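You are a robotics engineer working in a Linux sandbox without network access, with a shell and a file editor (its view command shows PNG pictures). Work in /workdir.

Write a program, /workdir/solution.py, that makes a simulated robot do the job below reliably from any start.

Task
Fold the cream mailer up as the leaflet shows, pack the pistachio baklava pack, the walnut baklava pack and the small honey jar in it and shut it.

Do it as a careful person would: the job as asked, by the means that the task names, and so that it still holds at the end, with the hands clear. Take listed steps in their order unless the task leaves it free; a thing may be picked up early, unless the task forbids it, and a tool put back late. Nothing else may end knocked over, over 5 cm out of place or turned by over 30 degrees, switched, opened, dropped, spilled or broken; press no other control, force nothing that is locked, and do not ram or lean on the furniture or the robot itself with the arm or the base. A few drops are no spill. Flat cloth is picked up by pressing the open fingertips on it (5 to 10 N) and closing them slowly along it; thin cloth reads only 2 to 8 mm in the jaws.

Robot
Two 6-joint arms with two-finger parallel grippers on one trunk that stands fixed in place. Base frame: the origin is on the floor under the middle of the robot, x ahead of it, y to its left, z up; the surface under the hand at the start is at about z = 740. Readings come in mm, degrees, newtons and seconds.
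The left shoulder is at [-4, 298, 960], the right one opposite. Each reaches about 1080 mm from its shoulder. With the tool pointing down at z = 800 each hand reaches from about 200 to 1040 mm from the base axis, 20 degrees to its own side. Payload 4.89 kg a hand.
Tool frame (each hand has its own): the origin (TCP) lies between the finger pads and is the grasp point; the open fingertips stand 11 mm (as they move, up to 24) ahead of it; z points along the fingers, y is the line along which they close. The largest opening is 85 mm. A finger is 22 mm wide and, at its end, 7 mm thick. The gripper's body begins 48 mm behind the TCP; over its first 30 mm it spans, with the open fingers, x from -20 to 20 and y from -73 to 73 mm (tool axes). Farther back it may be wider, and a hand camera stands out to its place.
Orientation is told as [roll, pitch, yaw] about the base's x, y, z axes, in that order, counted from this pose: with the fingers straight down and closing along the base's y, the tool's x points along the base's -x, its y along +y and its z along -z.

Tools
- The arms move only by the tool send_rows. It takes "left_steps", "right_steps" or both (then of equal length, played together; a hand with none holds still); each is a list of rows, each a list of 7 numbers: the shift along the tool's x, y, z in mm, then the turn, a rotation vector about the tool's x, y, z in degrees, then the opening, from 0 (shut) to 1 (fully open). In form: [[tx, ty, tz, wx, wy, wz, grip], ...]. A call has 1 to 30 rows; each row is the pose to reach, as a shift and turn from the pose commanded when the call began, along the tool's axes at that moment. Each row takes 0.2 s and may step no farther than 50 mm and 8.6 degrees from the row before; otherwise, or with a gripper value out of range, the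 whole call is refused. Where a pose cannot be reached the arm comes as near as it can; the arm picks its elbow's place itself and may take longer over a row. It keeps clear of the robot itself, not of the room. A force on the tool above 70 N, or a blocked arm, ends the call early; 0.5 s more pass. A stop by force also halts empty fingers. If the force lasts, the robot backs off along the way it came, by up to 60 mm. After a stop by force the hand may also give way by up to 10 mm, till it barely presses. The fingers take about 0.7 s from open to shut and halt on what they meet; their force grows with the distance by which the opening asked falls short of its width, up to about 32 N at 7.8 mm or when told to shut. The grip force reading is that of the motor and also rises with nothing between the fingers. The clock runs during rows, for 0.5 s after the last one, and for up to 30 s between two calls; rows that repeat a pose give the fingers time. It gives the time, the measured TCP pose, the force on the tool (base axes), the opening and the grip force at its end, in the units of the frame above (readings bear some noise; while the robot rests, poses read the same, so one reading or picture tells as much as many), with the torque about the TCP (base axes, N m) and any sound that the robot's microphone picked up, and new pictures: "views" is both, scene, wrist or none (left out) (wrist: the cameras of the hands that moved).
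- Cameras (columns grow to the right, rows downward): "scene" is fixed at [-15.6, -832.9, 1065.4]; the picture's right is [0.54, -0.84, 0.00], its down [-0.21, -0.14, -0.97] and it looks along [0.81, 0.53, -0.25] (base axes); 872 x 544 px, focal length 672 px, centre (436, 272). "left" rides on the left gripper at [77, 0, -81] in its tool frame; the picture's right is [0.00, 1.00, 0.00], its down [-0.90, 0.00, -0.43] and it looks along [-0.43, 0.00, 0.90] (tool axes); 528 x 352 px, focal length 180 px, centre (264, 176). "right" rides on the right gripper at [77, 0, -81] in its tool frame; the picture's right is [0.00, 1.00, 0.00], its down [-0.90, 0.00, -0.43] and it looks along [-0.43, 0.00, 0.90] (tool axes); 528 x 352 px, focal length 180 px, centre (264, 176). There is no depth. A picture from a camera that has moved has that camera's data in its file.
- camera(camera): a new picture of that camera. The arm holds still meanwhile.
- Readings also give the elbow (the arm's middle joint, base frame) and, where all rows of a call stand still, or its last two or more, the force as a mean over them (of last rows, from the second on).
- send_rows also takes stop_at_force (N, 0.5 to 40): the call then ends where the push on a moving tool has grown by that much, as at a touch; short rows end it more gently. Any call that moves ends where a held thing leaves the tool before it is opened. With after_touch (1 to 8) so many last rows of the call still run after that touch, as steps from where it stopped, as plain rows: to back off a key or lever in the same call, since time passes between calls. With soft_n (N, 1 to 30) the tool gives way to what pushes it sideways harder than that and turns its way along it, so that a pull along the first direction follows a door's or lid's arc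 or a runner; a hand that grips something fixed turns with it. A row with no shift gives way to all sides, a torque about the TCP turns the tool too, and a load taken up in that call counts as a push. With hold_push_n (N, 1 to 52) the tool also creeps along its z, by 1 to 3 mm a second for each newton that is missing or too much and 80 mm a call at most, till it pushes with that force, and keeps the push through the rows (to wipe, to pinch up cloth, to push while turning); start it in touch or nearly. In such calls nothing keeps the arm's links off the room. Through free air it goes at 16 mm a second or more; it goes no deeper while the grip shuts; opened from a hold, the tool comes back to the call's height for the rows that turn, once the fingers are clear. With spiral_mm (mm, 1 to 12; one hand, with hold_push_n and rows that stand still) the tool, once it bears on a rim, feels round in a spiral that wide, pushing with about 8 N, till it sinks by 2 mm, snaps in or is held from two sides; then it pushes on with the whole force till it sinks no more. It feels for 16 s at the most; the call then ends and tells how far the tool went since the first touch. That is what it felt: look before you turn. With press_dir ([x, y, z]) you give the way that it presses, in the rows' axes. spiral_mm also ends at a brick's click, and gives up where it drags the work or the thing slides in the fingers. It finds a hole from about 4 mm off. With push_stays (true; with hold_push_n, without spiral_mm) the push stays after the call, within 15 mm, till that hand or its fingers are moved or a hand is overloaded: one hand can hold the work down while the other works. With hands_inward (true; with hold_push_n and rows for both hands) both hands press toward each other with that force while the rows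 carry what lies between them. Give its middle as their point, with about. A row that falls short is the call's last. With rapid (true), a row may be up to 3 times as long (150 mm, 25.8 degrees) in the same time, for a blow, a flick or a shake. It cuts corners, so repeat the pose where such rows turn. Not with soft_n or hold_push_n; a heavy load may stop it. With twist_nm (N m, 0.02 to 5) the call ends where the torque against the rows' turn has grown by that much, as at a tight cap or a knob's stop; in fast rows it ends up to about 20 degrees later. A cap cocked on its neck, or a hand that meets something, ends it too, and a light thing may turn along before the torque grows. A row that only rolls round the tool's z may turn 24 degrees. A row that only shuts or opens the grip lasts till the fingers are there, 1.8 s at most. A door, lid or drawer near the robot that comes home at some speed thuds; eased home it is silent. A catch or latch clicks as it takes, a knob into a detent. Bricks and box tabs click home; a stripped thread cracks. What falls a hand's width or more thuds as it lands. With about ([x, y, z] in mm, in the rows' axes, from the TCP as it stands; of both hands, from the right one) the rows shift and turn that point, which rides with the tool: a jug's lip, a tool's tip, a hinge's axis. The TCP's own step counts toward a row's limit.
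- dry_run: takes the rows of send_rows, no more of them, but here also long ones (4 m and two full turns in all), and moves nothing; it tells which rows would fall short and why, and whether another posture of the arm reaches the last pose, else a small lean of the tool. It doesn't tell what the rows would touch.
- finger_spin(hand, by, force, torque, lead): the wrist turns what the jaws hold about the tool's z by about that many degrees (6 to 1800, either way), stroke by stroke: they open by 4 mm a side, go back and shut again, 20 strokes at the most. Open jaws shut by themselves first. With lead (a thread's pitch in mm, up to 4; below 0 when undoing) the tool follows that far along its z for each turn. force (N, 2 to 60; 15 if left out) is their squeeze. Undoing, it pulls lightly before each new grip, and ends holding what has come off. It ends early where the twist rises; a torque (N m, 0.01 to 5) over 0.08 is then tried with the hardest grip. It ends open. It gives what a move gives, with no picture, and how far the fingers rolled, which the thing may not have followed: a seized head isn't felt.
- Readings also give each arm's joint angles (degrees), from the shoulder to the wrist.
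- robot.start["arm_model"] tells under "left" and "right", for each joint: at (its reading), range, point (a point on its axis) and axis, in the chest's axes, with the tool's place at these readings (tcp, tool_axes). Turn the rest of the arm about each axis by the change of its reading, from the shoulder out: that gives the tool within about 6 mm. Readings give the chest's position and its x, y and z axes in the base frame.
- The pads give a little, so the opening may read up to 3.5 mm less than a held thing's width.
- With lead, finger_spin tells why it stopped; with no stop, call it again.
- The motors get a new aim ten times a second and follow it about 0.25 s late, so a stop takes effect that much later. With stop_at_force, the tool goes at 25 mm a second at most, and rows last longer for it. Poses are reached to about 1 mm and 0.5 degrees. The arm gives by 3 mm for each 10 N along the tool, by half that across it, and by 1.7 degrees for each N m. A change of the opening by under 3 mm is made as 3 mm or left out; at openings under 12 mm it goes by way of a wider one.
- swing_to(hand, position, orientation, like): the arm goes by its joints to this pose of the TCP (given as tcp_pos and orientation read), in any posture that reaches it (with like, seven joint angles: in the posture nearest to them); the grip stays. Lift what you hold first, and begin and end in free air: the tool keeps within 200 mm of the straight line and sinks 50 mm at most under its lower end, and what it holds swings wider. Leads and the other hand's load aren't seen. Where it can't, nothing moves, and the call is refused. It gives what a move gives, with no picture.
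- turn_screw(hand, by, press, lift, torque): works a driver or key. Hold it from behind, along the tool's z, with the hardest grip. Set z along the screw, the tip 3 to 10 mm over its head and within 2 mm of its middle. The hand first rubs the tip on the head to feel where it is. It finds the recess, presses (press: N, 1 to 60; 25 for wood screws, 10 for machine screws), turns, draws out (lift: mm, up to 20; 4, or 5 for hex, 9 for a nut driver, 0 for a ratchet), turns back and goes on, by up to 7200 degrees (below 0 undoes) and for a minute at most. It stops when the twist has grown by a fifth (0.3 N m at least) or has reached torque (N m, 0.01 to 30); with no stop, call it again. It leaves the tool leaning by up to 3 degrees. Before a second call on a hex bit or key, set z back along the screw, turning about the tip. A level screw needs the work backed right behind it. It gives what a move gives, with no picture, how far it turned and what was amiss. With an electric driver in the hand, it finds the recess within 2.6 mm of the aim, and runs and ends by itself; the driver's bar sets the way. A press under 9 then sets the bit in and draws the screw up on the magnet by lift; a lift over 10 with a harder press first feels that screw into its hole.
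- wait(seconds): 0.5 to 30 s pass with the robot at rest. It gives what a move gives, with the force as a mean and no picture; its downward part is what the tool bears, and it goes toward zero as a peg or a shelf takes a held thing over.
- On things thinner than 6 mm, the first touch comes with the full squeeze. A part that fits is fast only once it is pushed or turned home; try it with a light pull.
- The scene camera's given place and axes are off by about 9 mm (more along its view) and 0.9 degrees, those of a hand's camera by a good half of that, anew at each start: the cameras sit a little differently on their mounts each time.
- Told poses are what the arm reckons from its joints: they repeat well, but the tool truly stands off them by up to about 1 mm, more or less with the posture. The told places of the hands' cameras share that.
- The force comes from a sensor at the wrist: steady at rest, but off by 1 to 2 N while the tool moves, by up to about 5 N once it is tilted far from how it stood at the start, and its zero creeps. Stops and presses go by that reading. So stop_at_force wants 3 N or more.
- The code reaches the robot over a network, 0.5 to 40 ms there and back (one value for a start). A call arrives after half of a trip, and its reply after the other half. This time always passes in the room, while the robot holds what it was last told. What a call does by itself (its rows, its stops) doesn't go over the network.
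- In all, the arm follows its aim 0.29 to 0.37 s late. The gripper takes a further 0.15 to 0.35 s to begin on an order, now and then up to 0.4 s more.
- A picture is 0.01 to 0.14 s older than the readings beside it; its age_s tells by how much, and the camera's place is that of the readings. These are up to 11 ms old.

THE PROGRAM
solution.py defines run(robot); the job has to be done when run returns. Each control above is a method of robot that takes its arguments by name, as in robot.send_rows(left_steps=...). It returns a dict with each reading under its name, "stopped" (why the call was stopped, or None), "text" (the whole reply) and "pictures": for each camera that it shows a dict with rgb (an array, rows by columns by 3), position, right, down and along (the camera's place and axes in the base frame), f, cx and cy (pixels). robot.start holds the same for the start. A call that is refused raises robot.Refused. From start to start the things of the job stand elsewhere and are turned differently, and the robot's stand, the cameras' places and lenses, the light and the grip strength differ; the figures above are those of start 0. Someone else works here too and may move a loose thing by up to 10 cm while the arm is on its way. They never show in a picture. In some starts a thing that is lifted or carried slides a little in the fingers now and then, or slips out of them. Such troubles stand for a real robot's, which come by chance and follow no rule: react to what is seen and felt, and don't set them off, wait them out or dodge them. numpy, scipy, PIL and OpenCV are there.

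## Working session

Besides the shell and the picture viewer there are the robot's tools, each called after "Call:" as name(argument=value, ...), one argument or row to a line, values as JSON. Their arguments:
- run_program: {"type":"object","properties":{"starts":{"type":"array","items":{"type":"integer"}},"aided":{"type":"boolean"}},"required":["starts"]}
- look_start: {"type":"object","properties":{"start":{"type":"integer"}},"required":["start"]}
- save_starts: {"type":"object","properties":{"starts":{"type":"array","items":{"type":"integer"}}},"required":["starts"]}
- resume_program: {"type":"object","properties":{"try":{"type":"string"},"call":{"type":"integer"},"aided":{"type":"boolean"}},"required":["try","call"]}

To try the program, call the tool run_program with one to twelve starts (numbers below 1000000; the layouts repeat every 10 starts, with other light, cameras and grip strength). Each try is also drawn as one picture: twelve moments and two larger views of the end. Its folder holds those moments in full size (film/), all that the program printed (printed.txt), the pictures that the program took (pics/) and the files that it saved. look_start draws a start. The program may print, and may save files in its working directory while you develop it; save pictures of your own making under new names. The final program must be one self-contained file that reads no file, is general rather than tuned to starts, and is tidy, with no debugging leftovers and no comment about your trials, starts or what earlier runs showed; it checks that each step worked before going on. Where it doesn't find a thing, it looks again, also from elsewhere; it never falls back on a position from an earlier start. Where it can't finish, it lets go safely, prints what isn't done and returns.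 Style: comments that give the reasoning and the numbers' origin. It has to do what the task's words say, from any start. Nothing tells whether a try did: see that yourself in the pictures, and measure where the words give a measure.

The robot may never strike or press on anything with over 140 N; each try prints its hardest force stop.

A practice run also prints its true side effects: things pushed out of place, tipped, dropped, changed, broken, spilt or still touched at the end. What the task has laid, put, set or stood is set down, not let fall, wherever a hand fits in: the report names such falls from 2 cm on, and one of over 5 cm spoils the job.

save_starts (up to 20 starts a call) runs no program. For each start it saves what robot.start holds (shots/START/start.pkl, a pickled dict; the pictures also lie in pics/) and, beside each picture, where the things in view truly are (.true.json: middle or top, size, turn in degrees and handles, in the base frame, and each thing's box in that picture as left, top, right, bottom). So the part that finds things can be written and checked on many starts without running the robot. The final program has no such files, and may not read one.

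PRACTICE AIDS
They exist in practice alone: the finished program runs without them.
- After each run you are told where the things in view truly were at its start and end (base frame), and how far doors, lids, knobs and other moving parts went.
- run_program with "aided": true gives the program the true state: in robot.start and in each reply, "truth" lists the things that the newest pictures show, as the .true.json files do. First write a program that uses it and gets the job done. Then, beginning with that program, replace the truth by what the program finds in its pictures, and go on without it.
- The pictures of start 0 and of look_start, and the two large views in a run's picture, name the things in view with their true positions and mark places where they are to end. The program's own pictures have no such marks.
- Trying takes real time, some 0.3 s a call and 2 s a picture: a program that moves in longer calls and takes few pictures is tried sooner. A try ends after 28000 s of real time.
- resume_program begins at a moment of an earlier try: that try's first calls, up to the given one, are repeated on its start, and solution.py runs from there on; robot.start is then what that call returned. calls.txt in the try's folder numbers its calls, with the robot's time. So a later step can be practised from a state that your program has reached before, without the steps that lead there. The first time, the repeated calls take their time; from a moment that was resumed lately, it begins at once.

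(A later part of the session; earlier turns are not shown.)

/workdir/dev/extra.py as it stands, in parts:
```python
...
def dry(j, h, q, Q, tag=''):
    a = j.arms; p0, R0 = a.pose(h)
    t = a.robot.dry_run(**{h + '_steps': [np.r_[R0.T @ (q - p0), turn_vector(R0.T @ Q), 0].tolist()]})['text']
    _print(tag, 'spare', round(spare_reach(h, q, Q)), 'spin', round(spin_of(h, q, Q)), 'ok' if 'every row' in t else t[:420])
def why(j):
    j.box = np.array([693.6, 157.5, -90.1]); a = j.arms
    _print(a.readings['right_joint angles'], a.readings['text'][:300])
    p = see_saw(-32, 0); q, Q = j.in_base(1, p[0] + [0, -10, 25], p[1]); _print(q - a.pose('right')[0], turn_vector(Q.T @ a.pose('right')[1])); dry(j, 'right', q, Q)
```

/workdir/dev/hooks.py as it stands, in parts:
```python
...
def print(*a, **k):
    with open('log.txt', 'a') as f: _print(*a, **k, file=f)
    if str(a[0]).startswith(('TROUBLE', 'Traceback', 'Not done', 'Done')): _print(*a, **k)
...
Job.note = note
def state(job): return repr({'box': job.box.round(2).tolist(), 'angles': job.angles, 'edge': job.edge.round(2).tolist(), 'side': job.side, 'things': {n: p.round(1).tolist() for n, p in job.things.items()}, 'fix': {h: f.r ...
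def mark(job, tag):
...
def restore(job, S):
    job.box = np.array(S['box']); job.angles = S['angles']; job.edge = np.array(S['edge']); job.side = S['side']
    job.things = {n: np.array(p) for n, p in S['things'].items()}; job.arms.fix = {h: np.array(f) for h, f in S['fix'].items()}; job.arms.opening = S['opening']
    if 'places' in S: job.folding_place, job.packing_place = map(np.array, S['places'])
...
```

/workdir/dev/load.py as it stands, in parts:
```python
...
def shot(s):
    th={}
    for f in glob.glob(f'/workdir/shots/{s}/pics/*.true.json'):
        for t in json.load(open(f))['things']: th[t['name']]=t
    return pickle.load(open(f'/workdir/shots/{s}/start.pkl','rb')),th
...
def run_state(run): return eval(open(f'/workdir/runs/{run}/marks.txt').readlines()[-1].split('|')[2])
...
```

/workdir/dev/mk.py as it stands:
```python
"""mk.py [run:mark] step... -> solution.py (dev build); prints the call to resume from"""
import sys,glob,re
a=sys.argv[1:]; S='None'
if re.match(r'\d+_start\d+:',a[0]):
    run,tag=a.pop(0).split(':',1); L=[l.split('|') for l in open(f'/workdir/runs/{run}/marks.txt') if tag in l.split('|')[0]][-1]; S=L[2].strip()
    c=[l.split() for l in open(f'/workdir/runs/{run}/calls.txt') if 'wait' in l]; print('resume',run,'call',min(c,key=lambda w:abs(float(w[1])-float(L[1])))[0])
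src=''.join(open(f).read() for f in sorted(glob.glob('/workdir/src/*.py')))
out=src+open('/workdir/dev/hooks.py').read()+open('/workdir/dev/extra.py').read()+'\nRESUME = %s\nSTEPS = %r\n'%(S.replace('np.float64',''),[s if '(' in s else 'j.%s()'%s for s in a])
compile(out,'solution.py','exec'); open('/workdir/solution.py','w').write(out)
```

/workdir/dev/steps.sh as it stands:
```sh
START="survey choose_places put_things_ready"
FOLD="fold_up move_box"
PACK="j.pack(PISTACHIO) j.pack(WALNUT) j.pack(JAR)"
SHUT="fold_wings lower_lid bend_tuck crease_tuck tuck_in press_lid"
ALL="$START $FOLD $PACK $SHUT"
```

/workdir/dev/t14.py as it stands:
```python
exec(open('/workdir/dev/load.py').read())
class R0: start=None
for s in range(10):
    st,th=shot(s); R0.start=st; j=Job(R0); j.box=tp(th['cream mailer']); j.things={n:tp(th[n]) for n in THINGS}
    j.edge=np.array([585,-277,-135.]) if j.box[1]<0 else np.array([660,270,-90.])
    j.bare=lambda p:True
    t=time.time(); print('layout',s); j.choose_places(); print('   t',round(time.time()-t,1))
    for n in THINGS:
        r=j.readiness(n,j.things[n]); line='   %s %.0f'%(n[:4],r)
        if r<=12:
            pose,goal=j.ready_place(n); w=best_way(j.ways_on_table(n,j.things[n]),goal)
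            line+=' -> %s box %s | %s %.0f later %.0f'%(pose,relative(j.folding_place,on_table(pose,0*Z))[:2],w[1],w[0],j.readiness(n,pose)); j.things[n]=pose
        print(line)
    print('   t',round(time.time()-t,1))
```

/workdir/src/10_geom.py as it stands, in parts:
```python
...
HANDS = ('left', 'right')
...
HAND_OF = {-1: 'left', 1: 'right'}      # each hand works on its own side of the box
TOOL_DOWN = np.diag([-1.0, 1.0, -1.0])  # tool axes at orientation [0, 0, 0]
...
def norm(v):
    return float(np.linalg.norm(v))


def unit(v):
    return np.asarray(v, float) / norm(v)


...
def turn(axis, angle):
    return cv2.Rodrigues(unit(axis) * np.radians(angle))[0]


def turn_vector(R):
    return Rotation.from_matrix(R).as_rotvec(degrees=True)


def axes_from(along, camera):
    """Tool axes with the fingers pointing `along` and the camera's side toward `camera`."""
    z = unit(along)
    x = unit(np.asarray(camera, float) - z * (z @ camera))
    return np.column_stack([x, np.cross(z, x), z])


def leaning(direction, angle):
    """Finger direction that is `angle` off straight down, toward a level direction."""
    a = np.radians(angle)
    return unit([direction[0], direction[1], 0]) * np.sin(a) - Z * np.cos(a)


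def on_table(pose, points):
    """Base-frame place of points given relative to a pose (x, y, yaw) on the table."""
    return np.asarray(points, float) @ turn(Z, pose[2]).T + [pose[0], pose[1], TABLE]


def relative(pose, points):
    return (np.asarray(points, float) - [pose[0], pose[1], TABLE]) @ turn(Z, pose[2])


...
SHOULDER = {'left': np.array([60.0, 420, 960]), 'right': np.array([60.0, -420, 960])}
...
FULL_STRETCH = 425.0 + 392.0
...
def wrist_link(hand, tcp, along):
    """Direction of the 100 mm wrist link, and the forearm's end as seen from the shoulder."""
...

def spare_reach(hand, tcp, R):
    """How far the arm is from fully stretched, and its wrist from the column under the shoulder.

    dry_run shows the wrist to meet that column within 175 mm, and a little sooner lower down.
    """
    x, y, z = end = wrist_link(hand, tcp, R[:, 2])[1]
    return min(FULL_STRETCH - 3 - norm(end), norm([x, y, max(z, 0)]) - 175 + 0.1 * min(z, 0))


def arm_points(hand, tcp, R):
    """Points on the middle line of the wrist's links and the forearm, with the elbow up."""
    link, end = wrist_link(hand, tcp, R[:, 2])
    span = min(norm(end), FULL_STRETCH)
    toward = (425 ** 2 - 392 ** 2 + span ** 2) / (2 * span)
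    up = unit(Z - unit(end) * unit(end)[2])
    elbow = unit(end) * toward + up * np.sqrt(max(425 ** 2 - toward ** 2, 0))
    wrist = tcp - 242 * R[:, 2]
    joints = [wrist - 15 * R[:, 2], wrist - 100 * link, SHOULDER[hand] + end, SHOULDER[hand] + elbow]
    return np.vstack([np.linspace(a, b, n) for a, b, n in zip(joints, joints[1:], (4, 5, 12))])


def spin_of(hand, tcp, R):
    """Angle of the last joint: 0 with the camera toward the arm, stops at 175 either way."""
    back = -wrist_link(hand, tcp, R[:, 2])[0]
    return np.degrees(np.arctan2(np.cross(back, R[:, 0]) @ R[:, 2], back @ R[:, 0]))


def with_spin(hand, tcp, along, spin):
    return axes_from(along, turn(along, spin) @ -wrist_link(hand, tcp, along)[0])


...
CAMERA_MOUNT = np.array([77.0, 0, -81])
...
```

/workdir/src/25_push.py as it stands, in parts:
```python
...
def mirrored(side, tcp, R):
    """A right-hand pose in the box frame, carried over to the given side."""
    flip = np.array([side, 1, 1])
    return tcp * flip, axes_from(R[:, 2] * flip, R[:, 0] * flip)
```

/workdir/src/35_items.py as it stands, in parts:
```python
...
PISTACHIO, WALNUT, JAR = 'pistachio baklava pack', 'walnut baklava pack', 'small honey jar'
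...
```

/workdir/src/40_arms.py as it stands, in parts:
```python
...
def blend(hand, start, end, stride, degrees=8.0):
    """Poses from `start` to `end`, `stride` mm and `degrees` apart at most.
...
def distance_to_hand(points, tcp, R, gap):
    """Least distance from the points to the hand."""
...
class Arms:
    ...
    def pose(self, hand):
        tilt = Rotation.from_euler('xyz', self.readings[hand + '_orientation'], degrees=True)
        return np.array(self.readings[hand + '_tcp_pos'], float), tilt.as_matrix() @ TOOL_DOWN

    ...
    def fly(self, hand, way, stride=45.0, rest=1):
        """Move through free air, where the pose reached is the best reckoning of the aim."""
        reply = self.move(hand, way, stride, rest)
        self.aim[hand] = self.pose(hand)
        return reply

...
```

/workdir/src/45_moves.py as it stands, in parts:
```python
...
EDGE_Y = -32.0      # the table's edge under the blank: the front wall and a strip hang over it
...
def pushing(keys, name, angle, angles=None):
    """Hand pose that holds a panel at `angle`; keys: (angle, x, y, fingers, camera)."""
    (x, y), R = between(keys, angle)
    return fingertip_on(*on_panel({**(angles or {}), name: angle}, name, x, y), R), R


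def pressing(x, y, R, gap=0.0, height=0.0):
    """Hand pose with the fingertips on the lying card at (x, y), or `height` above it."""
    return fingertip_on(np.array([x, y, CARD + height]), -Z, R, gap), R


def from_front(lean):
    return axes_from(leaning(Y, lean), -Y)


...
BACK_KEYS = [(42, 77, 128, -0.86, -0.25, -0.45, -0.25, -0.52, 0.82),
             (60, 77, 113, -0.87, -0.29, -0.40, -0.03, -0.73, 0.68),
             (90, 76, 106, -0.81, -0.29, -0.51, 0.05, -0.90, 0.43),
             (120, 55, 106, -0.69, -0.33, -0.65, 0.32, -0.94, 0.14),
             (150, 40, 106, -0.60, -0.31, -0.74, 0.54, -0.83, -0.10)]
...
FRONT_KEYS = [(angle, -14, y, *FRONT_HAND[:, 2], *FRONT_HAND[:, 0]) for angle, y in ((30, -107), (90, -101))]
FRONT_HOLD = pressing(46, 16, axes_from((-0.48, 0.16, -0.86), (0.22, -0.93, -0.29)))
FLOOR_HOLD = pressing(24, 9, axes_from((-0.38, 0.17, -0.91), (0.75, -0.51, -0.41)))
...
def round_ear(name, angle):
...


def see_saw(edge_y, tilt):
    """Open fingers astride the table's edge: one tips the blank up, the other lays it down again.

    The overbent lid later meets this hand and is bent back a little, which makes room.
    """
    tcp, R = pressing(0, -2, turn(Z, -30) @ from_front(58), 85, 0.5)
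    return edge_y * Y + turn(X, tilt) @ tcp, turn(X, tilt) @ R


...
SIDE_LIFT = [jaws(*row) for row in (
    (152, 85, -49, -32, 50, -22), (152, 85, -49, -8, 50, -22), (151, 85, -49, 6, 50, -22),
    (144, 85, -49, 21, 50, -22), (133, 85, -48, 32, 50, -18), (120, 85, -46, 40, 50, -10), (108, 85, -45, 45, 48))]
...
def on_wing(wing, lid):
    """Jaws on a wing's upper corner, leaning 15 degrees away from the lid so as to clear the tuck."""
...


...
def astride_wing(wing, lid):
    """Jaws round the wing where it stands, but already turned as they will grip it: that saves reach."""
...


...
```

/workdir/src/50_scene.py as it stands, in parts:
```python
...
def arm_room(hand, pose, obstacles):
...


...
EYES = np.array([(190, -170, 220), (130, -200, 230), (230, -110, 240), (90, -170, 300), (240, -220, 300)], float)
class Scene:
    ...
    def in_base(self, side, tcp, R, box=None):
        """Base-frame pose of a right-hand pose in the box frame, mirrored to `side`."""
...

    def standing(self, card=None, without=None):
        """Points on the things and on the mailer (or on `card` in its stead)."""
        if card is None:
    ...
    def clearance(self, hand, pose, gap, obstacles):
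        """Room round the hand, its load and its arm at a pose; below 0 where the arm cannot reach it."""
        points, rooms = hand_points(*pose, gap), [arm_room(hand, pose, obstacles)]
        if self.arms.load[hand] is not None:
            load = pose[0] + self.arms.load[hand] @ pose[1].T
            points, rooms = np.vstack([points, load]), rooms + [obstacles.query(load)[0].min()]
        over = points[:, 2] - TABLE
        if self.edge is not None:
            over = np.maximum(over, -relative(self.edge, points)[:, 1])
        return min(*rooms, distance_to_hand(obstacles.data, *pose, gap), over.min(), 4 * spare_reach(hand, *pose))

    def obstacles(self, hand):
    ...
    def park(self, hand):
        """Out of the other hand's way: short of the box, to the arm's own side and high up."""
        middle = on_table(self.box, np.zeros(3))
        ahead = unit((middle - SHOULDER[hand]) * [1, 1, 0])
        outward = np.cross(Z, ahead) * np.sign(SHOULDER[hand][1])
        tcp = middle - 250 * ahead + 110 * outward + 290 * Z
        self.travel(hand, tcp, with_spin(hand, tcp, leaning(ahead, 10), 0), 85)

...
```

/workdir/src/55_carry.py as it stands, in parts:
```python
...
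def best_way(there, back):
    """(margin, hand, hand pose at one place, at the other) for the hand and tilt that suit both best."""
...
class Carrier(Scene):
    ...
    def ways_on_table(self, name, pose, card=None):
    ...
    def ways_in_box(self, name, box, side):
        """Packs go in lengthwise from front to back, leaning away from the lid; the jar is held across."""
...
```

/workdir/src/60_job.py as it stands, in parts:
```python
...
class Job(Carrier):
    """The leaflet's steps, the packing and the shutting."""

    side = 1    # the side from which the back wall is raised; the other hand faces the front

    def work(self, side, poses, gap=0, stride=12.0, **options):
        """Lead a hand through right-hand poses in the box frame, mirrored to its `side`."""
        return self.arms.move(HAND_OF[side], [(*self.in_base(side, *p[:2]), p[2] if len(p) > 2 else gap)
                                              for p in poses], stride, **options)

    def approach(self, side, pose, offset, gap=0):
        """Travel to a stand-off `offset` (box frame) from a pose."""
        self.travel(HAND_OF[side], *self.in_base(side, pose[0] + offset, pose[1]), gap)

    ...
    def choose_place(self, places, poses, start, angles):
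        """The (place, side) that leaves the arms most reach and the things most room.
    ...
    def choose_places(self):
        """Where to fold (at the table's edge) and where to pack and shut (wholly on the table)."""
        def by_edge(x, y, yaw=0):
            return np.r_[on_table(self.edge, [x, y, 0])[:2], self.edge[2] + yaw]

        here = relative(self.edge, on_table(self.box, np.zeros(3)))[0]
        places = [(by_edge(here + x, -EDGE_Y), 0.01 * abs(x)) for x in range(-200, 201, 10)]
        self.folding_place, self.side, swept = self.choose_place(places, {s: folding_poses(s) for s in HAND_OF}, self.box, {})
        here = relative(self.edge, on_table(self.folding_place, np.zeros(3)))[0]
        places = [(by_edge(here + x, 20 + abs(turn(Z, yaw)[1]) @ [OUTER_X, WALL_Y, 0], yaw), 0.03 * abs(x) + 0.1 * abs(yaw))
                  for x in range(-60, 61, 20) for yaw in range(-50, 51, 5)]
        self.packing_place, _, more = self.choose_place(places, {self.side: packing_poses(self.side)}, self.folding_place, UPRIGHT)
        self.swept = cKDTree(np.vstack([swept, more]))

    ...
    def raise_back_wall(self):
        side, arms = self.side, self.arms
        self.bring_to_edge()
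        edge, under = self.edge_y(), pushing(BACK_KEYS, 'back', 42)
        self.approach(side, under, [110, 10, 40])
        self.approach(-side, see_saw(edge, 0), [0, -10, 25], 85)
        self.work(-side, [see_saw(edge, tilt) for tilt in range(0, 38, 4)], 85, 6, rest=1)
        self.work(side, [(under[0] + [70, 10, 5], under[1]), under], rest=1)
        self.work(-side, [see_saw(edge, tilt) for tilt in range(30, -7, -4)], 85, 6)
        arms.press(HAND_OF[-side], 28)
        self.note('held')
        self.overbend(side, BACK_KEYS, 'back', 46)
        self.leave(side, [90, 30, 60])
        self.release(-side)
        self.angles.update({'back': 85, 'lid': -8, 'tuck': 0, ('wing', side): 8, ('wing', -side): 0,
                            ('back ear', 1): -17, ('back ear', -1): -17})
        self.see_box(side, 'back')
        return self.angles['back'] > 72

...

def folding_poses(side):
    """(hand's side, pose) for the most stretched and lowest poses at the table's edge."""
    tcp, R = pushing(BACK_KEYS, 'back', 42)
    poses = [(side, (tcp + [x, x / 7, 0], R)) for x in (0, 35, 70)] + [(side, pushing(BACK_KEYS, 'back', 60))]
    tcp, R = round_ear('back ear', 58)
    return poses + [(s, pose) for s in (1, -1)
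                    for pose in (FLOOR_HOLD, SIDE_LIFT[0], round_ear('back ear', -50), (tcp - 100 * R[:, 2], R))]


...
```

Call:
resume_program(
  try="045_start6",
  call=40,
)

```text
start 6: the program ran to its end; ended at 70 s after 2 calls; force stops 0; side effects: none; picture: runs/046_start6/film.png
truly, at the start (base frame, mm): cream mailer middle [781.0, 328.0, 741.0], turned -118.0 degrees; pistachio baklava pack middle [862.0, 684.0, 754.0], turned 170.0 degrees; cream mailer inside top [785.0, 326.0, 743.0], turned -118.0 degrees; walnut baklava pack middle [806.0, 579.0, 754.0], turned 102.0 degrees; small honey jar middle [786.0, -65.0, 756.0], turned 94.0 degrees; cream mailer front wall middle [705.0, 369.0, 742.0], turned to 0.0 degrees (shut 90.0, open 0.0); cream mailer left front ear middle [760.0, 470.0, 742.0], turned to -0.0 degrees (shut 90.0, open 0.0); cream mailer right front ear middle [651.0, 267.0, 741.0], turned to -0.0 degrees (shut 90.0, open 0.0); cream mailer right inner wall middle [691.0, 159.0, 741.0], turned to 0.0 degrees (shut 90.0, open 0.0); cream mailer right wall top middle [707.0, 189.0, 741.0], turned to 0.0 degrees (shut 90.0, open 0.0); cream mailer left outer wall middle [840.0, 437.0, 741.0], turned to -0.0 degrees (shut 90.0, open 0.0); cream mailer right outer wall middle [723.0, 219.0, 741.0], turned to -0.0 degrees (shut 90.0, open 0.0); cream mailer left wall top middle [856.0, 467.0, 741.0], turned to 0.0 degrees (shut 90.0, open 0.0); cream mailer left inner wall middle [871.0, 496.0, 741.0], turned to 0.0 degrees (shut 90.0, open 0.0); cream mailer right back ear middle [802.0, 186.0, 741.0], turned to 0.0 degrees (shut 90.0, open 0.0)
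truly, at the end (base frame, mm): cream mailer middle [693.0, 157.0, 742.0], turned -90.0 degrees; pistachio baklava pack middle [862.0, 684.0, 754.0], turned 170.0 degrees; cream mailer inside top [697.0, 157.0, 743.0], turned -90.0 degrees; walnut baklava pack middle [803.0, 580.0, 754.0], turned 99.0 degrees; small honey jar middle [786.0, -65.0, 756.0], turned 94.0 degrees; cream mailer front wall middle [607.0, 157.0, 742.0], turned to 0.1 degrees (shut 90.0, open 0.0); cream mailer right front ear middle [608.0, 42.0, 742.0], turned to 0.0 degrees (shut 90.0, open 0.0); cream mailer left front ear middle [608.0, 272.0, 742.0], turned to 0.0 degrees (shut 90.0, open 0.0); cream mailer left back ear middle [779.0, 272.0, 742.0], turned to 0.1 degrees (shut 90.0, open 0.0); cream mailer right outer wall middle [693.0, 33.0, 741.0], turned to -0.0 degrees (shut 90.0, open 0.0); cream mailer left outer wall middle [694.0, 281.0, 742.0], turned to 0.0 degrees (shut 90.0, open 0.0); cream mailer left lid wing middle [867.0, 261.0, 742.0], turned to 0.1 degrees (shut 90.0, open 0.0); cream mailer back wall middle [781.0, 157.0, 741.0], turned to -0.0 degrees (shut 90.0, open 0.0); cream mailer left inner wall middle [694.0, 348.0, 742.0], turned to 0.1 degrees (shut 90.0, open 0.0); cream mailer right wall top middle [693.0, -1.0, 742.0], turned to 0.0 degrees (shut 90.0, open 0.0); cream mailer left wall top middle [694.0, 315.0, 742.0], turned to -0.1 degrees (shut 90.0, open 0.0)
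truly, parts that move: cream mailer front wall turns from 90 (shut) to 0 (open) degrees: 0 at the start, 0 to 0.1 on the way, 0.1 at the end; cream mailer left front ear turns from 90 (shut) to 0 (open) degrees: -0 at the start, -0 to -0 on the way, 0 at the end; cream mailer right front ear turns from 90 (shut) to 0 (open) degrees: -0 at the start, -0 to -0 on the way, 0 at the end; cream mailer right inner wall turns from 90 (shut) to 0 (open) degrees: 0 at the start, 0 to 0 on the way, 0 at the end; cream mailer right wall top turns from 90 (shut) to 0 (open) degrees: 0 at the start, 0 to 0 on the way, 0 at the end; cream mailer left outer wall turns from 90 (shut) to 0 (open) degrees: -0 at the start, -0 to -0 on the way, 0 at the end; cream mailer right outer wall turns from 90 (shut) to 0 (open) degrees: -0 at the start, -0 to -0 on the way, -0 at the end; cream mailer left wall top turns from 90 (shut) to 0 (open) degrees: 0 at the start, -0.1 to 0 on the way, -0.1 at the end
[49.1, 64.8, 0.0, 64.6, 145.2, 145.8, 70.2] t: 68.5
left_tcp_pos: [833.2, 363.1, 832.9]
left_orientation: [-40.5, 53.8, 27.0]
left_ft_force: [-0.1, 1.5, 1.2]
left_moment: [0.1, -0.01, 0.0]
left_finger_gap: 0.0
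left_finger_force: 22.0
left_joint angles: [-19.3, 67.9, 0.0, 37.3, 55.9, 43.5, 6.6]
left_elbow: [433.9, 544.1, 1119.9]
right_tcp_pos:
[-0.9  2.8 -4.3] [ 0.2  0.7 -0.8]
 spare 122 spin 71 right hand would fall short: row 1 (row 1: the arm would meet the robot's body; short by 5.0 mm and 1.0 degrees; no clear posture reaches the last pose from here; it does with the tool turned by [-7.0, 4.0, -13.0] degrees about the base axes)
```

```bash
cd /workdir; python3 - <<'E'
p='dev/extra.py'; s=open(p).read(); s=s[:s.index('def why')]
s+='''def why(j):
    a = j.arms; rng = np.random.default_rng(0); out = []
    j.box = np.array([693.6, 157.5, -90.1])
    for h in ('right', 'left'):
        for g in HANDS:
            sg = 1 if g == 'left' else -1; p = np.array([650, -sg * 20, 930.]) if g == h else np.array([300, sg * 850, 1200.])
            if g != h: a.fly(g, [(a.aim[g][0] + 150 * Z, a.aim[g][1]), (p, with_spin(g, p, -Z, 0), 85)])
        sg = 1 if h == 'left' else -1; p = np.array([650, sg * 100, 950.]); a.fly(h, [(a.aim[h][0] + 150 * Z, a.aim[h][1]), (p, with_spin(h, p, -Z, 0), 85)])
        while sum(o[0] == h for o in out) < 300:
            q = np.array([rng.uniform(500, 850), sg * rng.uniform(-350, 450), rng.uniform(740, 900)])
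            d = leaning(turn(Z, rng.uniform(0, 360)) @ X, rng.uniform(42, 66)); Q = with_spin(h, q, d, rng.uniform(-150, 150))
            if spare_reach(h, q, Q) < 10: continue
            p0, R0 = a.pose(h); rows = [np.r_[R0.T @ (u - p0), turn_vector(R0.T @ U), 0].tolist() for u, U in blend(h, (p0, R0), (q, Q), 45)]
            rows = rows[::-1][::3][::-1]
            try: t = a.robot.dry_run(**{h + '_steps': rows})['text']
            except a.robot.Refused as e: t = 'refused ' + str(e)
            out.append((h, q, Q, len(rows), t))
    pickle.dump(out, open('dry.pkl', 'wb'))
'''
open(p,'w').write(s)
E
python3 dev/mk.py 045_start6:put_things "why(j)"
```

```text
resume 045_start6 call 23
```

Call:
resume_program(
  try="045_start6",
  call=40,
)

```text
start 6: the program ran to its end; ended at 98 s after 605 calls; force stops 0; side effects: none; picture: runs/047_start6/film.png
truly, at the start (base frame, mm): cream mailer middle [781.0, 328.0, 741.0], turned -118.0 degrees; pistachio baklava pack middle [862.0, 684.0, 754.0], turned 170.0 degrees; cream mailer inside top [785.0, 326.0, 743.0], turned -118.0 degrees; walnut baklava pack middle [806.0, 579.0, 754.0], turned 102.0 degrees; small honey jar middle [786.0, -65.0, 756.0], turned 94.0 degrees; cream mailer front wall middle [705.0, 369.0, 742.0], turned to 0.0 degrees (shut 90.0, open 0.0); cream mailer left front ear middle [760.0, 470.0, 742.0], turned to -0.0 degrees (shut 90.0, open 0.0); cream mailer right front ear middle [651.0, 267.0, 741.0], turned to -0.0 degrees (shut 90.0, open 0.0); cream mailer right inner wall middle [691.0, 159.0, 741.0], turned to 0.0 degrees (shut 90.0, open 0.0); cream mailer right wall top middle [707.0, 189.0, 741.0], turned to 0.0 degrees (shut 90.0,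 open 0.0); cream mailer left outer wall middle [840.0, 437.0, 741.0], turned to -0.0 degrees (shut 90.0, open 0.0); cream mailer right outer wall middle [723.0, 219.0, 741.0], turned to -0.0 degrees (shut 90.0, open 0.0); cream mailer left wall top middle [856.0, 467.0, 741.0], turned to 0.0 degrees (shut 90.0, open 0.0); cream mailer left inner wall middle [871.0, 496.0, 741.0], turned to 0.0 degrees (shut 90.0, open 0.0); cream mailer right back ear middle [802.0, 186.0, 741.0], turned to 0.0 degrees (shut 90.0, open 0.0)
truly, at the end (base frame, mm): cream mailer middle [693.0, 157.0, 742.0], turned -90.0 degrees; pistachio baklava pack middle [862.0, 684.0, 754.0], turned 170.0 degrees; cream mailer inside top [697.0, 157.0, 743.0], turned -90.0 degrees; walnut baklava pack middle [803.0, 580.0, 754.0], turned 99.0 degrees; small honey jar middle [786.0, -65.0, 756.0], turned 94.0 degrees
truly, parts that move: cream mailer front wall turns from 90 (shut) to 0 (open) degrees: 0 at the start, 0 to 0.1 on the way, 0.1 at the end; cream mailer left front ear turns from 90 (shut) to 0 (open) degrees: -0 at the start, -0 to -0 on the way, 0 at the end; cream mailer right front ear turns from 90 (shut) to 0 (open) degrees: -0 at the start, -0 to -0 on the way, 0 at the end; cream mailer right inner wall turns from 90 (shut) to 0 (open) degrees: 0 at the start, 0 to 0 on the way, 0 at the end; cream mailer right wall top turns from 90 (shut) to 0 (open) degrees: 0 at the start, 0 to 0 on the way, 0 at the end; cream mailer left outer wall turns from 90 (shut) to 0 (open) degrees: -0 at the start, -0 to -0 on the way, 0 at the end; cream mailer right outer wall turns from 90 (shut) to 0 (open) degrees: -0 at the start, -0 to -0 on the way, -0 at the end; cream mailer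 left wall top turns from 90 (shut) to 0 (open) degrees: 0 at the start, -0.1 to 0 on the way, -0.1 at the end
```

```bash
cd /workdir; cat > dev/t24.py <<'E'
exec(open('/workdir/dev/load.py').read())
D=pickle.load(open('runs/047_start6/dry.pkl','rb'))
from collections import Counter
def why(t):
    if 'every row' in t: return 'ok'
    m=re.search(r'\(row \d+: ([^;]*);',t); return m.group(1) if m else t[:50]
print(Counter(why(d[4]) for d in D))
def feats(h,q,Q):
    link,end=wrist_link(h,q,Q[:,2]); A=arm_points(h,q,Q); w1=A[4]; fe=A[9]; el=A[-1]
    across=unit(fe-w1)      # from wrist-1 cap toward forearm
    fore=np.linspace(fe,el,60); cam=q+Q@[80,0,-96]
    return dict(q5=np.degrees(np.arcsin(Q[:,2]@across)),spin=spin_of(h,q,Q),cf=np.linalg.norm(fore-cam,axis=1).min(),cw=np.linalg.norm(np.linspace(w1,fe,20)-cam,axis=1).min(),hf=distance_to_hand(fore,q,Q,85),el=el[2],z=fe[2],spare=spare_reach(h,q,Q))
rows=[(why(d[4]),d[0][0],feats(*d[:3]),d[3],d[4]) for d in D]
if __name__=='__main__':
    for w,h,f,n,t in sorted(rows,key=lambda r:r[2]['cf'])[:26]: print(w[:22],h,' '.join('%s %.0f'%kv for kv in f.items()))
    print('others')
    for w,h,f,n,t in [r for r in sorted(rows,key=lambda r:r[2]['cf'])[26:] if r[0]!='ok'][:25]: print(w[:22],h,' '.join('%s %.0f'%kv for kv in f.items()),n,t[28:60])
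    p=see_saw(-32,0); t,R=mirrored(1,p[0]+[0,-10,25],p[1]); b=[693.6,157.5,-90.1]; print(feats('right',on_table(b,t),turn(Z,b[2])@R))
E
python3 dev/t24.py
```

```text
Counter({'ok': 542, 'joint 6 at its end (1 is at the shoulder)': 50, "the arm would meet the robot's body": 6, 'joint 3 at its end (1 is at the shoulder)': 2})
ok r q5 64 spin -35 cf 44 cw 44 hf 25 el 1265 z 939 spare 299
ok r q5 58 spin -35 cf 53 cw 53 hf 34 el 1150 z 858 spare 165
ok l q5 55 spin 29 cf 61 cw 61 hf 40 el 1253 z 958 spare 249
ok r q5 54 spin -46 cf 62 cw 62 hf 42 el 1275 z 943 spare 317
ok l q5 64 spin 59 cf 65 cw 65 hf 45 el 1224 z 910 spare 244
ok l q5 59 spin 11 cf 65 cw 65 hf 43 el 1131 z 908 spare 101
ok r q5 62 spin -59 cf 66 cw 66 hf 44 el 1334 z 1023 spare 271
ok r q5 52 spin -32 cf 66 cw 66 hf 45 el 1168 z 891 spare 162
ok r q5 61 spin -7 cf 67 cw 67 hf 44 el 1088 z 1043 spare 15
ok r q5 51 spin -31 cf 68 cw 68 hf 47 el 1148 z 941 spare 99
ok r q5 58 spin -61 cf 70 cw 70 hf 48 el 1221 z 1050 spare 120
ok l q5 48 spin 52 cf 73 cw 73 hf 52 el 1053 z 897 spare 37
ok r q5 47 spin -31 cf 73 cw 76 hf 53 el 1054 z 984 spare 14
ok l q5 45 spin 40 cf 77 cw 77 hf 59 el 1087 z 1032 spare 17
ok r q5 64 spin 8 cf 78 cw 77 hf 59 el 1269 z 900 spare 243
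ok r q5 45 spin -52 cf 78 cw 78 hf 58 el 1214 z 857 spare 300
ok l q5 47 spin 28 cf 78 cw 78 hf 56 el 1098 z 869 spare 88
ok r q5 53 spin -68 cf 80 cw 80 hf 58 el 1147 z 986 spare 74
ok l q5 47 spin 61 cf 80 cw 80 hf 58 el 1246 z 945 spare 248
ok r q5 43 spin -49 cf 81 cw 81 hf 63 el 1140 z 824 spare 181
ok l q5 43 spin 42 cf 82 cw 82 hf 64 el 1132 z 823 spare 170
ok l q5 51 spin 68 cf 83 cw 83 hf 61 el 1283 z 944 spare 294
ok r q5 43 spin -53 cf 83 cw 83 hf 63 el 1291 z 928 spare 236
ok r q5 51 spin -71 cf 83 cw 86 hf 62 el 1173 z 784 spare 223
ok r q5 42 spin -45 cf 84 cw 84 hf 66 el 1208 z 924 spare 198
ok r q5 54 spin -72 cf 85 cw 85 hf 64 el 1094 z 1074 spare 11
others
joint 6 at its end (1  l q5 46 spin 95 cf 119 cw 119 hf 80 el 1181 z 978 spare 115 13 row 11, 12, 13 (row 11: joint 6 
joint 6 at its end (1  l q5 50 spin 100 cf 122 cw 122 hf 80 el 1159 z 921 spare 126 10 row 10 (row 10: joint 6 at its e
the arm would meet the r q5 61 spin -109 cf 130 cw 130 hf 56 el 1087 z 867 spare 78 7  row 7 (row 7: the arm would mee
joint 6 at its end (1  l q5 37 spin 102 cf 137 cw 137 hf 80 el 1176 z 1049 spare 72 10 row 9, 10 (row 9: joint 6 at its
joint 6 at its end (1  l q5 29 spin 95 cf 139 cw 139 hf 80 el 1218 z 1085 spare 96 10 row 10 (row 10: joint 6 at its e
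the arm would meet the r q5 62 spin 53 cf 139 cw 135 hf 56 el 1218 z 1023 spare 134 3  row 3 (row 3: the arm would mee
joint 6 at its end (1  l q5 43 spin 110 cf 140 cw 140 hf 80 el 1124 z 1077 spare 24 11 row 9, 10, 11 (row 9: joint 6 at
the arm would meet the r q5 60 spin -118 cf 141 cw 141 hf 59 el 1115 z 1035 spare 31 8  row 8 (row 8: the arm would mee
the arm would meet the l q5 63 spin -59 cf 145 cw 141 hf 55 el 1096 z 908 spare 65 7 row 7 (row 7: the arm would meet
joint 6 at its end (1  l q5 34 spin 107 cf 147 cw 147 hf 80 el 1108 z 987 spare 42 9 row 9 (row 9: joint 6 at its end
joint 6 at its end (1  l q5 47 spin 118 cf 147 cw 147 hf 80 el 1159 z 1088 spare 42 10 row 9, 10 (row 9: joint 6 at its
joint 6 at its end (1  l q5 39 spin 114 cf 150 cw 150 hf 80 el 1231 z 1077 spare 116 10 row 10 (row 10: joint 6 at its e
joint 6 at its end (1  l q5 20 spin 93 cf 151 cw 151 hf 80 el 1197 z 858 spare 255 11 row 10, 11 (row 10: joint 6 at i
joint 6 at its end (1  l q5 47 spin 125 cf 155 cw 155 hf 80 el 1289 z 1006 spare 273 12 row 10, 11, 12 (row 10: joint 6 
joint 6 at its end (1  l q5 43 spin 123 cf 156 cw 156 hf 80 el 1284 z 1078 spare 194 10 row 10 (row 10: joint 6 at its e
the arm would meet the r q5 62 spin -136 cf 160 cw 160 hf 56 el 1034 z 843 spare 45 8  row 8 (row 8: the arm would mee
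joint 6 at its end (1  l q5 51 spin 131 cf 160 cw 160 hf 75 el 1223 z 1024 spare 139 10 row 9, 10 (row 9: joint 6 at its
joint 6 at its end (1  l q5 9 spin 89 cf 167 cw 164 hf 80 el 1181 z 856 spare 223 11 row 11 (row 11: joint 6 at its e
joint 6 at its end (1  l q5 33 spin 125 cf 171 cw 171 hf 80 el 1163 z 857 spare 187 12 row 10, 11, 12 (row 10: joint 6 
joint 6 at its end (1  l q5 44 spin 136 cf 171 cw 171 hf 80 el 1185 z 1032 spare 89 12 row 10, 11, 12 (row 10: joint 6 
joint 6 at its end (1  l q5 49 spin 140 cf 171 cw 171 hf 78 el 1161 z 872 spare 169 17 row 11, 12, 13, 14, 15, 16, 17 (
the arm would meet the r q5 58 spin 77 cf 173 cw 165 hf 64 el 1278 z 903 spare 216 5  row 5 (row 5: the arm would mee
joint 6 at its end (1  l q5 49 spin 142 cf 173 cw 173 hf 77 el 1292 z 949 spare 279 11 row 10, 11 (row 10: joint 6 at i
joint 6 at its end (1  l q5 31 spin 127 cf 174 cw 174 hf 80 el 1185 z 985 spare 116 10 row 9, 10 (row 9: joint 6 at its
joint 6 at its end (1  l q5 2 spin 80 cf 174 cw 167 hf 80 el 1175 z 849 spare 219 11 row 11 (row 11: joint 6 at its e
{'q5': np.float64(56.483022083724805), 'spin': np.float64(70.64220277856047), 'cf': np.float64(170.04763577515283), 'cw': np.float64(161.28005499772001), 'hf': np.float64(65.00199195739629), 'el': np.float64(1135.0410213338214), 'z': np.float64(883.7427018102338), 'spare': 121.6537315873934}
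```

```bash
cd /workdir; python3 - <<'E'
exec(open('/workdir/dev/t24.py').read().split("if __name__")[0])
st,_=shot(6)
for h in HANDS:
    m=st['arm_model'][h]; J=m['joints'] if isinstance(m,dict) and 'joints' in m else m
    print(h,[(j['at'],j['range']) for j in J])
R=Rotation.from_euler('xyz',[-40.5,53.8,27.0],degrees=True).as_matrix()@TOOL_DOWN; print(feats('left',np.array([833.2,363.1,832.9]),R))
L=[r for r in rows if r[1]=='l']; print(sorted((round(r[2]['spin']),r[3],r[0][:2]) for r in L)[::12])
print(sorted((round(r[2]['hf']),round(r[2]['q5']),round(r[2]['spin']*(1 if r[1]=='r' else -1)),r[0][:2]) for r in rows if r[2]['q5']>54 and r[0][0]!='j'))
# q5, spin and camera room of the job's poses
def allposes(side):
    P=[('seesaw',-side,see_saw(-32,t)) for t in (-6,0,36)]+[('back%d'%a,side,pushing(BACK_KEYS,'back',a)) for a in (42,90,163)]+[('front',-side,pushing(FRONT_KEYS,'front',a)) for a in (-20,163)]
    P+=[('fhold',side,FRONT_HOLD)]+[(n,s,p) for s in (1,-1) for n,p in [('hold',FLOOR_HOLD),('ear',round_ear('back ear',-50)),('lift',SIDE_LIFT[0]),('lift5',SIDE_LIFT[5]),('wing0',astride_wing(5,-10)),('wing1',on_wing(96,14)),('wing2',on_wing(93,52))]]
    return P
for b,side in (([693.6,157.5,-90.1],-1),([692,271,-90],-1),([692,271,-90],1),([692,100,-90],1),([628,-279,-135],1)):
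    out=[]
    for n,s,p in allposes(side):
        t,R=mirrored(s,*p[:2]); f=feats(HAND_OF[s],on_table(b,t),turn(Z,b[2])@R)
        if f['q5']>45 or f['cf']<85: out.append('%s%s q5 %.0f spin %.0f cf %.0f'%(n,HAND_OF[s][0].upper(),f['q5'],f['spin'],f['cf']))
    print(b,side,out)
E
```

```text
Counter({'ok': 542, 'joint 6 at its end (1 is at the shoulder)': 50, "the arm would meet the robot's body": 6, 'joint 3 at its end (1 is at the shoulder)': 2})Traceback (most recent call last):
  File "<stdin>", line 5, in <module>
TypeError: string indices must be integers, not 'str'
```

```bash
cd /workdir; cat > dev/t25.py <<'E'
exec(open('/workdir/dev/t24.py').read().split("if __name__")[0])
def allposes(side):
    P=[('seesaw',-side,see_saw(-32,t)) for t in (-6,0,36)]+[('back%d'%a,side,pushing(BACK_KEYS,'back',a)) for a in (42,90,163)]+[('front',-side,pushing(FRONT_KEYS,'front',a)) for a in (-20,163)]
    P+=[('fhold',side,FRONT_HOLD)]+[(n,s,p) for s in (1,-1) for n,p in [('hold',FLOOR_HOLD),('ear',round_ear('back ear',-50)),('lift',SIDE_LIFT[0]),('lift5',SIDE_LIFT[5]),('wing0',astride_wing(5,-10)),('wing1',on_wing(96,14)),('wing2',on_wing(93,52))]]
    return P
for b,side in (([693.6,157.5,-90.1],-1),([692,271,-90],-1),([692,271,-90],1),([692,100,-90],1),([628,-279,-135],1)):
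    out=[]
    for n,s,p in allposes(side):
        t,R=mirrored(s,*p[:2]); f=feats(HAND_OF[s],on_table(b,t),turn(Z,b[2])@R)
        if f['q5']>45 or f['cf']<85: out.append('%s%s q5 %.0f spin %.0f cf %.0f'%(n,HAND_OF[s][0].upper(),f['q5'],f['spin'],f['cf']))
    print(b,side,out)
E
python3 - <<'E'
exec(open('/workdir/dev/t25.py').read())
st,_=shot(6)
print(re.findall(r"'range': (\[[^\]]*\])",str(st['arm_model'])))
R=Rotation.from_euler('xyz',[-40.5,53.8,27.0],degrees=True).as_matrix()@TOOL_DOWN; print(feats('left',np.array([833.2,363.1,832.9]),R)['spin'])
L=[r for r in rows if r[1]=='l']; print(sorted((round(r[2]['spin']),r[3],r[0][:2]) for r in L)[::16])
print(sorted((round(r[2]['hf']),round(r[2]['q5']),round(r[2]['spin']*(1 if r[1]=='r' else -1)),r[0][:2]) for r in rows if r[2]['q5']>54 and r[0][0]!='j'))
E
```

```text
Counter({'ok': 542, 'joint 6 at its end (1 is at the shoulder)': 50, "the arm would meet the robot's body": 6, 'joint 3 at its end (1 is at the shoulder)': 2})
[693.6, 157.5, -90.1] -1 ['seesawR q5 52 spin 70 cf 179', 'seesawR q5 56 spin 70 cf 169', 'seesawR q5 77 spin 16 cf 60']
[692, 271, -90] -1 ['seesawR q5 53 spin 78 cf 184', 'seesawR q5 57 spin 78 cf 175', 'seesawR q5 82 spin 16 cf 49']
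[692, 271, -90] 1 []
[692, 100, -90] 1 ['seesawL q5 46 spin -47 cf 167', 'seesawL q5 49 spin -45 cf 158', 'seesawL q5 60 spin -17 cf 97']
[628, -279, -135] 1 ['liftR q5 50 spin 79 cf 192', 'lift5R q5 46 spin 61 cf 181', 'wing2R q5 58 spin 45 cf 139']
['[[-170.0, 170.0]', '[[-170.0, 170.0]']
-6.580405799570857
[(-150, 6, 'ok'), (-135, 6, 'ok'), (-118, 6, 'ok'), (-102, 9, 'ok'), (-85, 6, 'ok'), (-66, 5, 'ok'), (-48, 9, 'ok'), (-31, 7, 'ok'), (-18, 7, 'ok'), (3, 8, 'ok'), (14, 8, 'ok'), (27, 6, 'ok'), (44, 11, 'ok'), (61, 8, 'ok'), (75, 8, 'ok'), (93, 8, 'ok'), (107, 9, 'jo'), (125, 13, 'jo'), (139, 13, 'jo')]
[(25, 64, -35, 'ok'), (34, 58, -35, 'ok'), (40, 55, -29, 'ok'), (43, 59, -11, 'ok'), (44, 61, -7, 'ok'), (44, 62, -59, 'ok'), (45, 64, -59, 'ok'), (48, 58, -61, 'ok'), (55, 63, 59, 'th'), (56, 61, -109, 'th'), (56, 62, -136, 'th'), (56, 62, 53, 'th'), (59, 60, -118, 'th'), (59, 64, 8, 'ok'), (63, 59, 76, 'ok'), (64, 58, 77, 'th'), (67, 55, 53, 'ok'), (67, 63, 97, 'ok'), (71, 57, 141, 'ok'), (74, 56, 102, 'ok'), (74, 57, -92, 'ok')]
```

```bash
cd /workdir; python3 - <<'E'
p='src/10_geom.py'; s=open(p).read()
a=s.index("def spare_reach"); b=s.index("def arm_points")
s=s[:a]+'''def spare_reach(hand, tcp, R):
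    """How far the arm is from fully stretched, its wrist from the column under the shoulder, and
    (fourfold) the hand from the forearm.

    dry_run shows the wrist to meet that column within 175 mm, a little sooner lower down, and the
    hand to meet the forearm within 64 mm of its middle line, which takes a sharply bent wrist.
    """
    link, end = wrist_link(hand, tcp, R[:, 2])
    spare = min(FULL_STRETCH - 3 - norm(end), norm([*end[:2], max(end[2], 0)]) - 175 + 0.1 * min(end[2], 0))
    if (SHOULDER[hand] + end - tcp) @ R[:, 2] > -170:
        spare = min(spare, 4 * (distance_to_hand(arm_points(hand, tcp, R)[9:13], tcp, R, 85) - 60))
    return spare


'''+s[b:]
open(p,'w').write(s)
p='src/45_moves.py'; s=open(p).read()
s=s.replace("def see_saw(edge_y, tilt):","def see_saw(edge_y, tilt, slant):").replace("pressing(0, -2, turn(Z, -30) @ from_front(58), 85, 0.5)","pressing(0, -2, turn(Z, slant) @ from_front(58), 85, 0.5)")
open(p,'w').write(s)
p='src/60_job.py'; s=open(p).read()
s=s.replace("see_saw(edge, 0)","see_saw(edge, 0, self.slant)").replace("see_saw(edge, tilt)","see_saw(edge, tilt, self.slant)")
s=s.replace('''    side = 1    # the side from which the back wall is raised; the other hand faces the front
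''','''    side = 1        # the side from which the back wall is raised; the other hand faces the front
    slant = -30     # of that other hand to the table's edge, when it tips the blank
''')
s=s.replace('''        self.folding_place, self.side, swept = self.choose_place(places, {s: folding_poses(s) for s in HAND_OF}, self.box, {})''','''        poses = {key: folding_poses(*key) for key in product(HAND_OF, (-30, 30))}
        self.folding_place, (self.side, self.slant), swept = self.choose_place(places, poses, self.box, {})''')
s=s.replace("def folding_poses(side):","def folding_poses(side, slant):").replace('''    tcp, R = round_ear('back ear', 58)
    return poses +''','''    poses += [(-side, see_saw(EDGE_Y, tilt, slant)) for tilt in (0, 36)]
    tcp, R = round_ear('back ear', 58)
    return poses +''')
open(p,'w').write(s)
p='dev/hooks.py'; s=open(p).read()
s=s.replace("'side': job.side,","'side': job.side, 'slant': job.slant,").replace("job.side = S['side']\n","job.side = S['side']; job.slant = S.get('slant', -30)\n")
open(p,'w').write(s)
E
cat > dev/t26.py <<'E'
exec(open('/workdir/dev/load.py').read())
for b,side in (([693.6,157.5,-90.1],-1),([692,271,-90],1),([692,100,-90],1),([628,-279,-135],1)):
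    print(b,side,[[round(spare_reach(HAND_OF[-side],on_table(b,t),turn(Z,b[2])@R)) for t,R in (mirrored(-side,*see_saw(-32,k,sl)) for k in (0,18,36))] for sl in (-30,30)])
S=run_state('045_start0'); st,th=shot(0)
class R0: start=st
j=Job(R0); j.box=np.array(S['box']); j.angles=S['angles']; j.edge=np.array(S['edge']); j.things={n:np.array(p) for n,p in S['things'].items()}
m,hand,(tcp,R),place=best_way(j.ways_on_table(PISTACHIO,j.things[PISTACHIO]),j.ways_in_box(PISTACHIO,j.box,1)); print(m,hand,relative(j.box,tcp),spin_of(hand,tcp,R))
eye=EYES[0]; R1=axes_from([20,10,35]-eye,-Z)@turn(Y,18); start=j.in_base(1,eye-R1@CAMERA_MOUNT,R1); end=(tcp-100*R[:,2],R); print(spin_of(hand,*start))
ob=cKDTree(j.standing())
for p in blend(hand,start,end,45): print(relative(j.box,p[0]).round(),round(arm_room(hand,p,ob)),round(distance_to_hand(ob.data,*p,85)),round(spare_reach(hand,*p)),end=' ;')
E
python3 dev/t26.py; python3 dev/t14.py 2>&1 | grep -E "layout|place" | sed 's/np.float64//; s/\.[0-9]\{3,\}//g' | paste - - - | cut -c1-200
```

```text
[693.6, 157.5, -90.1] -1 [[20, -58, -70], [228, 203, 153]]
[692, 271, -90] 1 [[80, 80, -8], [143, 126, 138]]
[692, 100, -90] 1 [[74, 19, -53], [204, 190, 197]]
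[628, -279, -135] 1 [[160, 144, 98], [192, 175, 125]]
46.54493726731921 right [-270.8  104.1   31. ] 80.4513361775832
-52.00662419444733
[ 84. -79. 192.] 140 80 155 ;[ 54. -68. 186.] 140 80 174 ;[ 23. -57. 180.] 140 80 196 ;[ -7. -46. 174.] 140 80 222 ;[-37. -35. 168.] 140 80 250 ;[-68. -24. 162.] 140 73 282 ;[-98. -13. 156.] 140 67 315 ;[-129.   -2.  149.] 140 61 289 ;[-159.    9.  143.] 140 55 253 ;[-190.   20.  137.] 140 49 215 ;[-220.   31.  131.] 131 56 176 ;[-251.   42.  125.] 130 77 137 ;[-281.   53.  119.] 139 77 80 ;[-311.   64.  113.] 140 78 57 ;layout 0	place (array([ 625.3, -282. , -135. ]), (1, -30)) (25, (38))	place (array([ 698.5, -326.9, -105. ]), 1) (29, 40)
layout 1	place (array([ 626.4, -280.8, -135. ]), (1, -30)) (25, (13))	place (array([ 699.7, -325.8, -105. ]), 1) (29, 40)
layout 2	place (array([692., 137., -90.]), (1, 30)) (61, (5))	place (array([ 758.7,   77. , -105. ]), 1) (49, 40)
layout 3	place (array([ 631.5, -275.8, -135. ]), (1, -30)) (24, (20))	place (array([ 704.7, -320.7, -105. ]), 1) (29, 40)
layout 4	place (array([ 630.6, -276.6, -135. ]), (1, -30)) (24, (0))	place (array([ 703.9, -321.6, -105. ]), 1) (29, 40)
layout 5	place (array([ 636.2, -271.1, -135. ]), (1, -30)) (23, (25))	place (array([ 695.3, -330.2, -105. ]), 1) (29, 40)
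layout 6	place (array([692., 158., -90.]), (-1, 30)) (53, (11))	place (array([736.5, 158. , -90. ]), -1) (80.0, 40)
layout 7	place (array([692., 209., -90.]), (-1, 30)) (42, (25))	place (array([736.5, 209. , -90. ]), -1) (80.0, 40)
layout 8	place (array([ 628. , -279.3, -135. ]), (1, -30)) (24, (34))	place (array([ 701.2, -324.2, -105. ]), 1) (29, 40)
layout 9	place (array([692., 271., -90.]), (-1, 30)) (24, (20))	place (array([736.5, 231. , -90. ]), -1) (77, 40)
```

```bash
cd /workdir; python3 - <<'E'
p='src/45_moves.py'; s=open(p).read()
s=s.replace("def see_saw(edge_y, tilt, slant):","def see_saw(edge_y, tilt):").replace("turn(Z, slant) @ from_front(58)","turn(Z, 30) @ from_front(58)")
open(p,'w').write(s)
p='src/60_job.py'; s=open(p).read()
s=s.replace(", self.slant)",")").replace('''    slant = -30     # of that other hand to the table's edge, when it tips the blank
''','').replace('''        poses = {key: folding_poses(*key) for key in product(HAND_OF, (-30, 30))}
        self.folding_place, (self.side), swept''','''        poses = {side: folding_poses(side) for side in HAND_OF}
        self.folding_place, self.side, swept''').replace("def folding_poses(side, slant):","def folding_poses(side):").replace("see_saw(EDGE_Y, tilt, slant)","see_saw(EDGE_Y, tilt)")
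open(p,'w').write(s)
p='dev/hooks.py'; s=open(p).read()
s=s.replace(" 'slant': job.slant,","").replace("; job.slant = S.get('slant', -30)","")
open(p,'w').write(s)
p='src/50_scene.py'; s=open(p).read()
s=s.replace('''        middle = on_table(self.box, np.zeros(3))
        ahead = unit((middle - SHOULDER[hand]) * [1, 1, 0])
        outward = np.cross(Z, ahead) * np.sign(SHOULDER[hand][1])
        tcp = middle - 250 * ahead + 110 * outward + 290 * Z
''','''        toward = np.r_[self.box[:2] - SHOULDER[hand][:2], 0]
        ahead = unit(toward)
        outward = np.cross(Z, ahead) * np.sign(SHOULDER[hand][1])
        tcp = SHOULDER[hand] + np.clip(norm(toward) - 250, 350, 440) * ahead + 100 * outward + 70 * Z
''').replace('''            points, rooms = np.vstack([points, load]), rooms + [obstacles.query(load)[0].min()]
''','''            points = np.vstack([points, load])
            # A load stays over the table, so that it would not fall to the floor.
            rooms += [obstacles.query(load)[0].min(), relative(self.edge, load)[:, 1].min() + 20]
''')
open(p,'w').write(s)
E
grep -n "slant" src/*.py; . dev/steps.sh; python3 dev/mk.py $ALL
```

```text
(no output)
```

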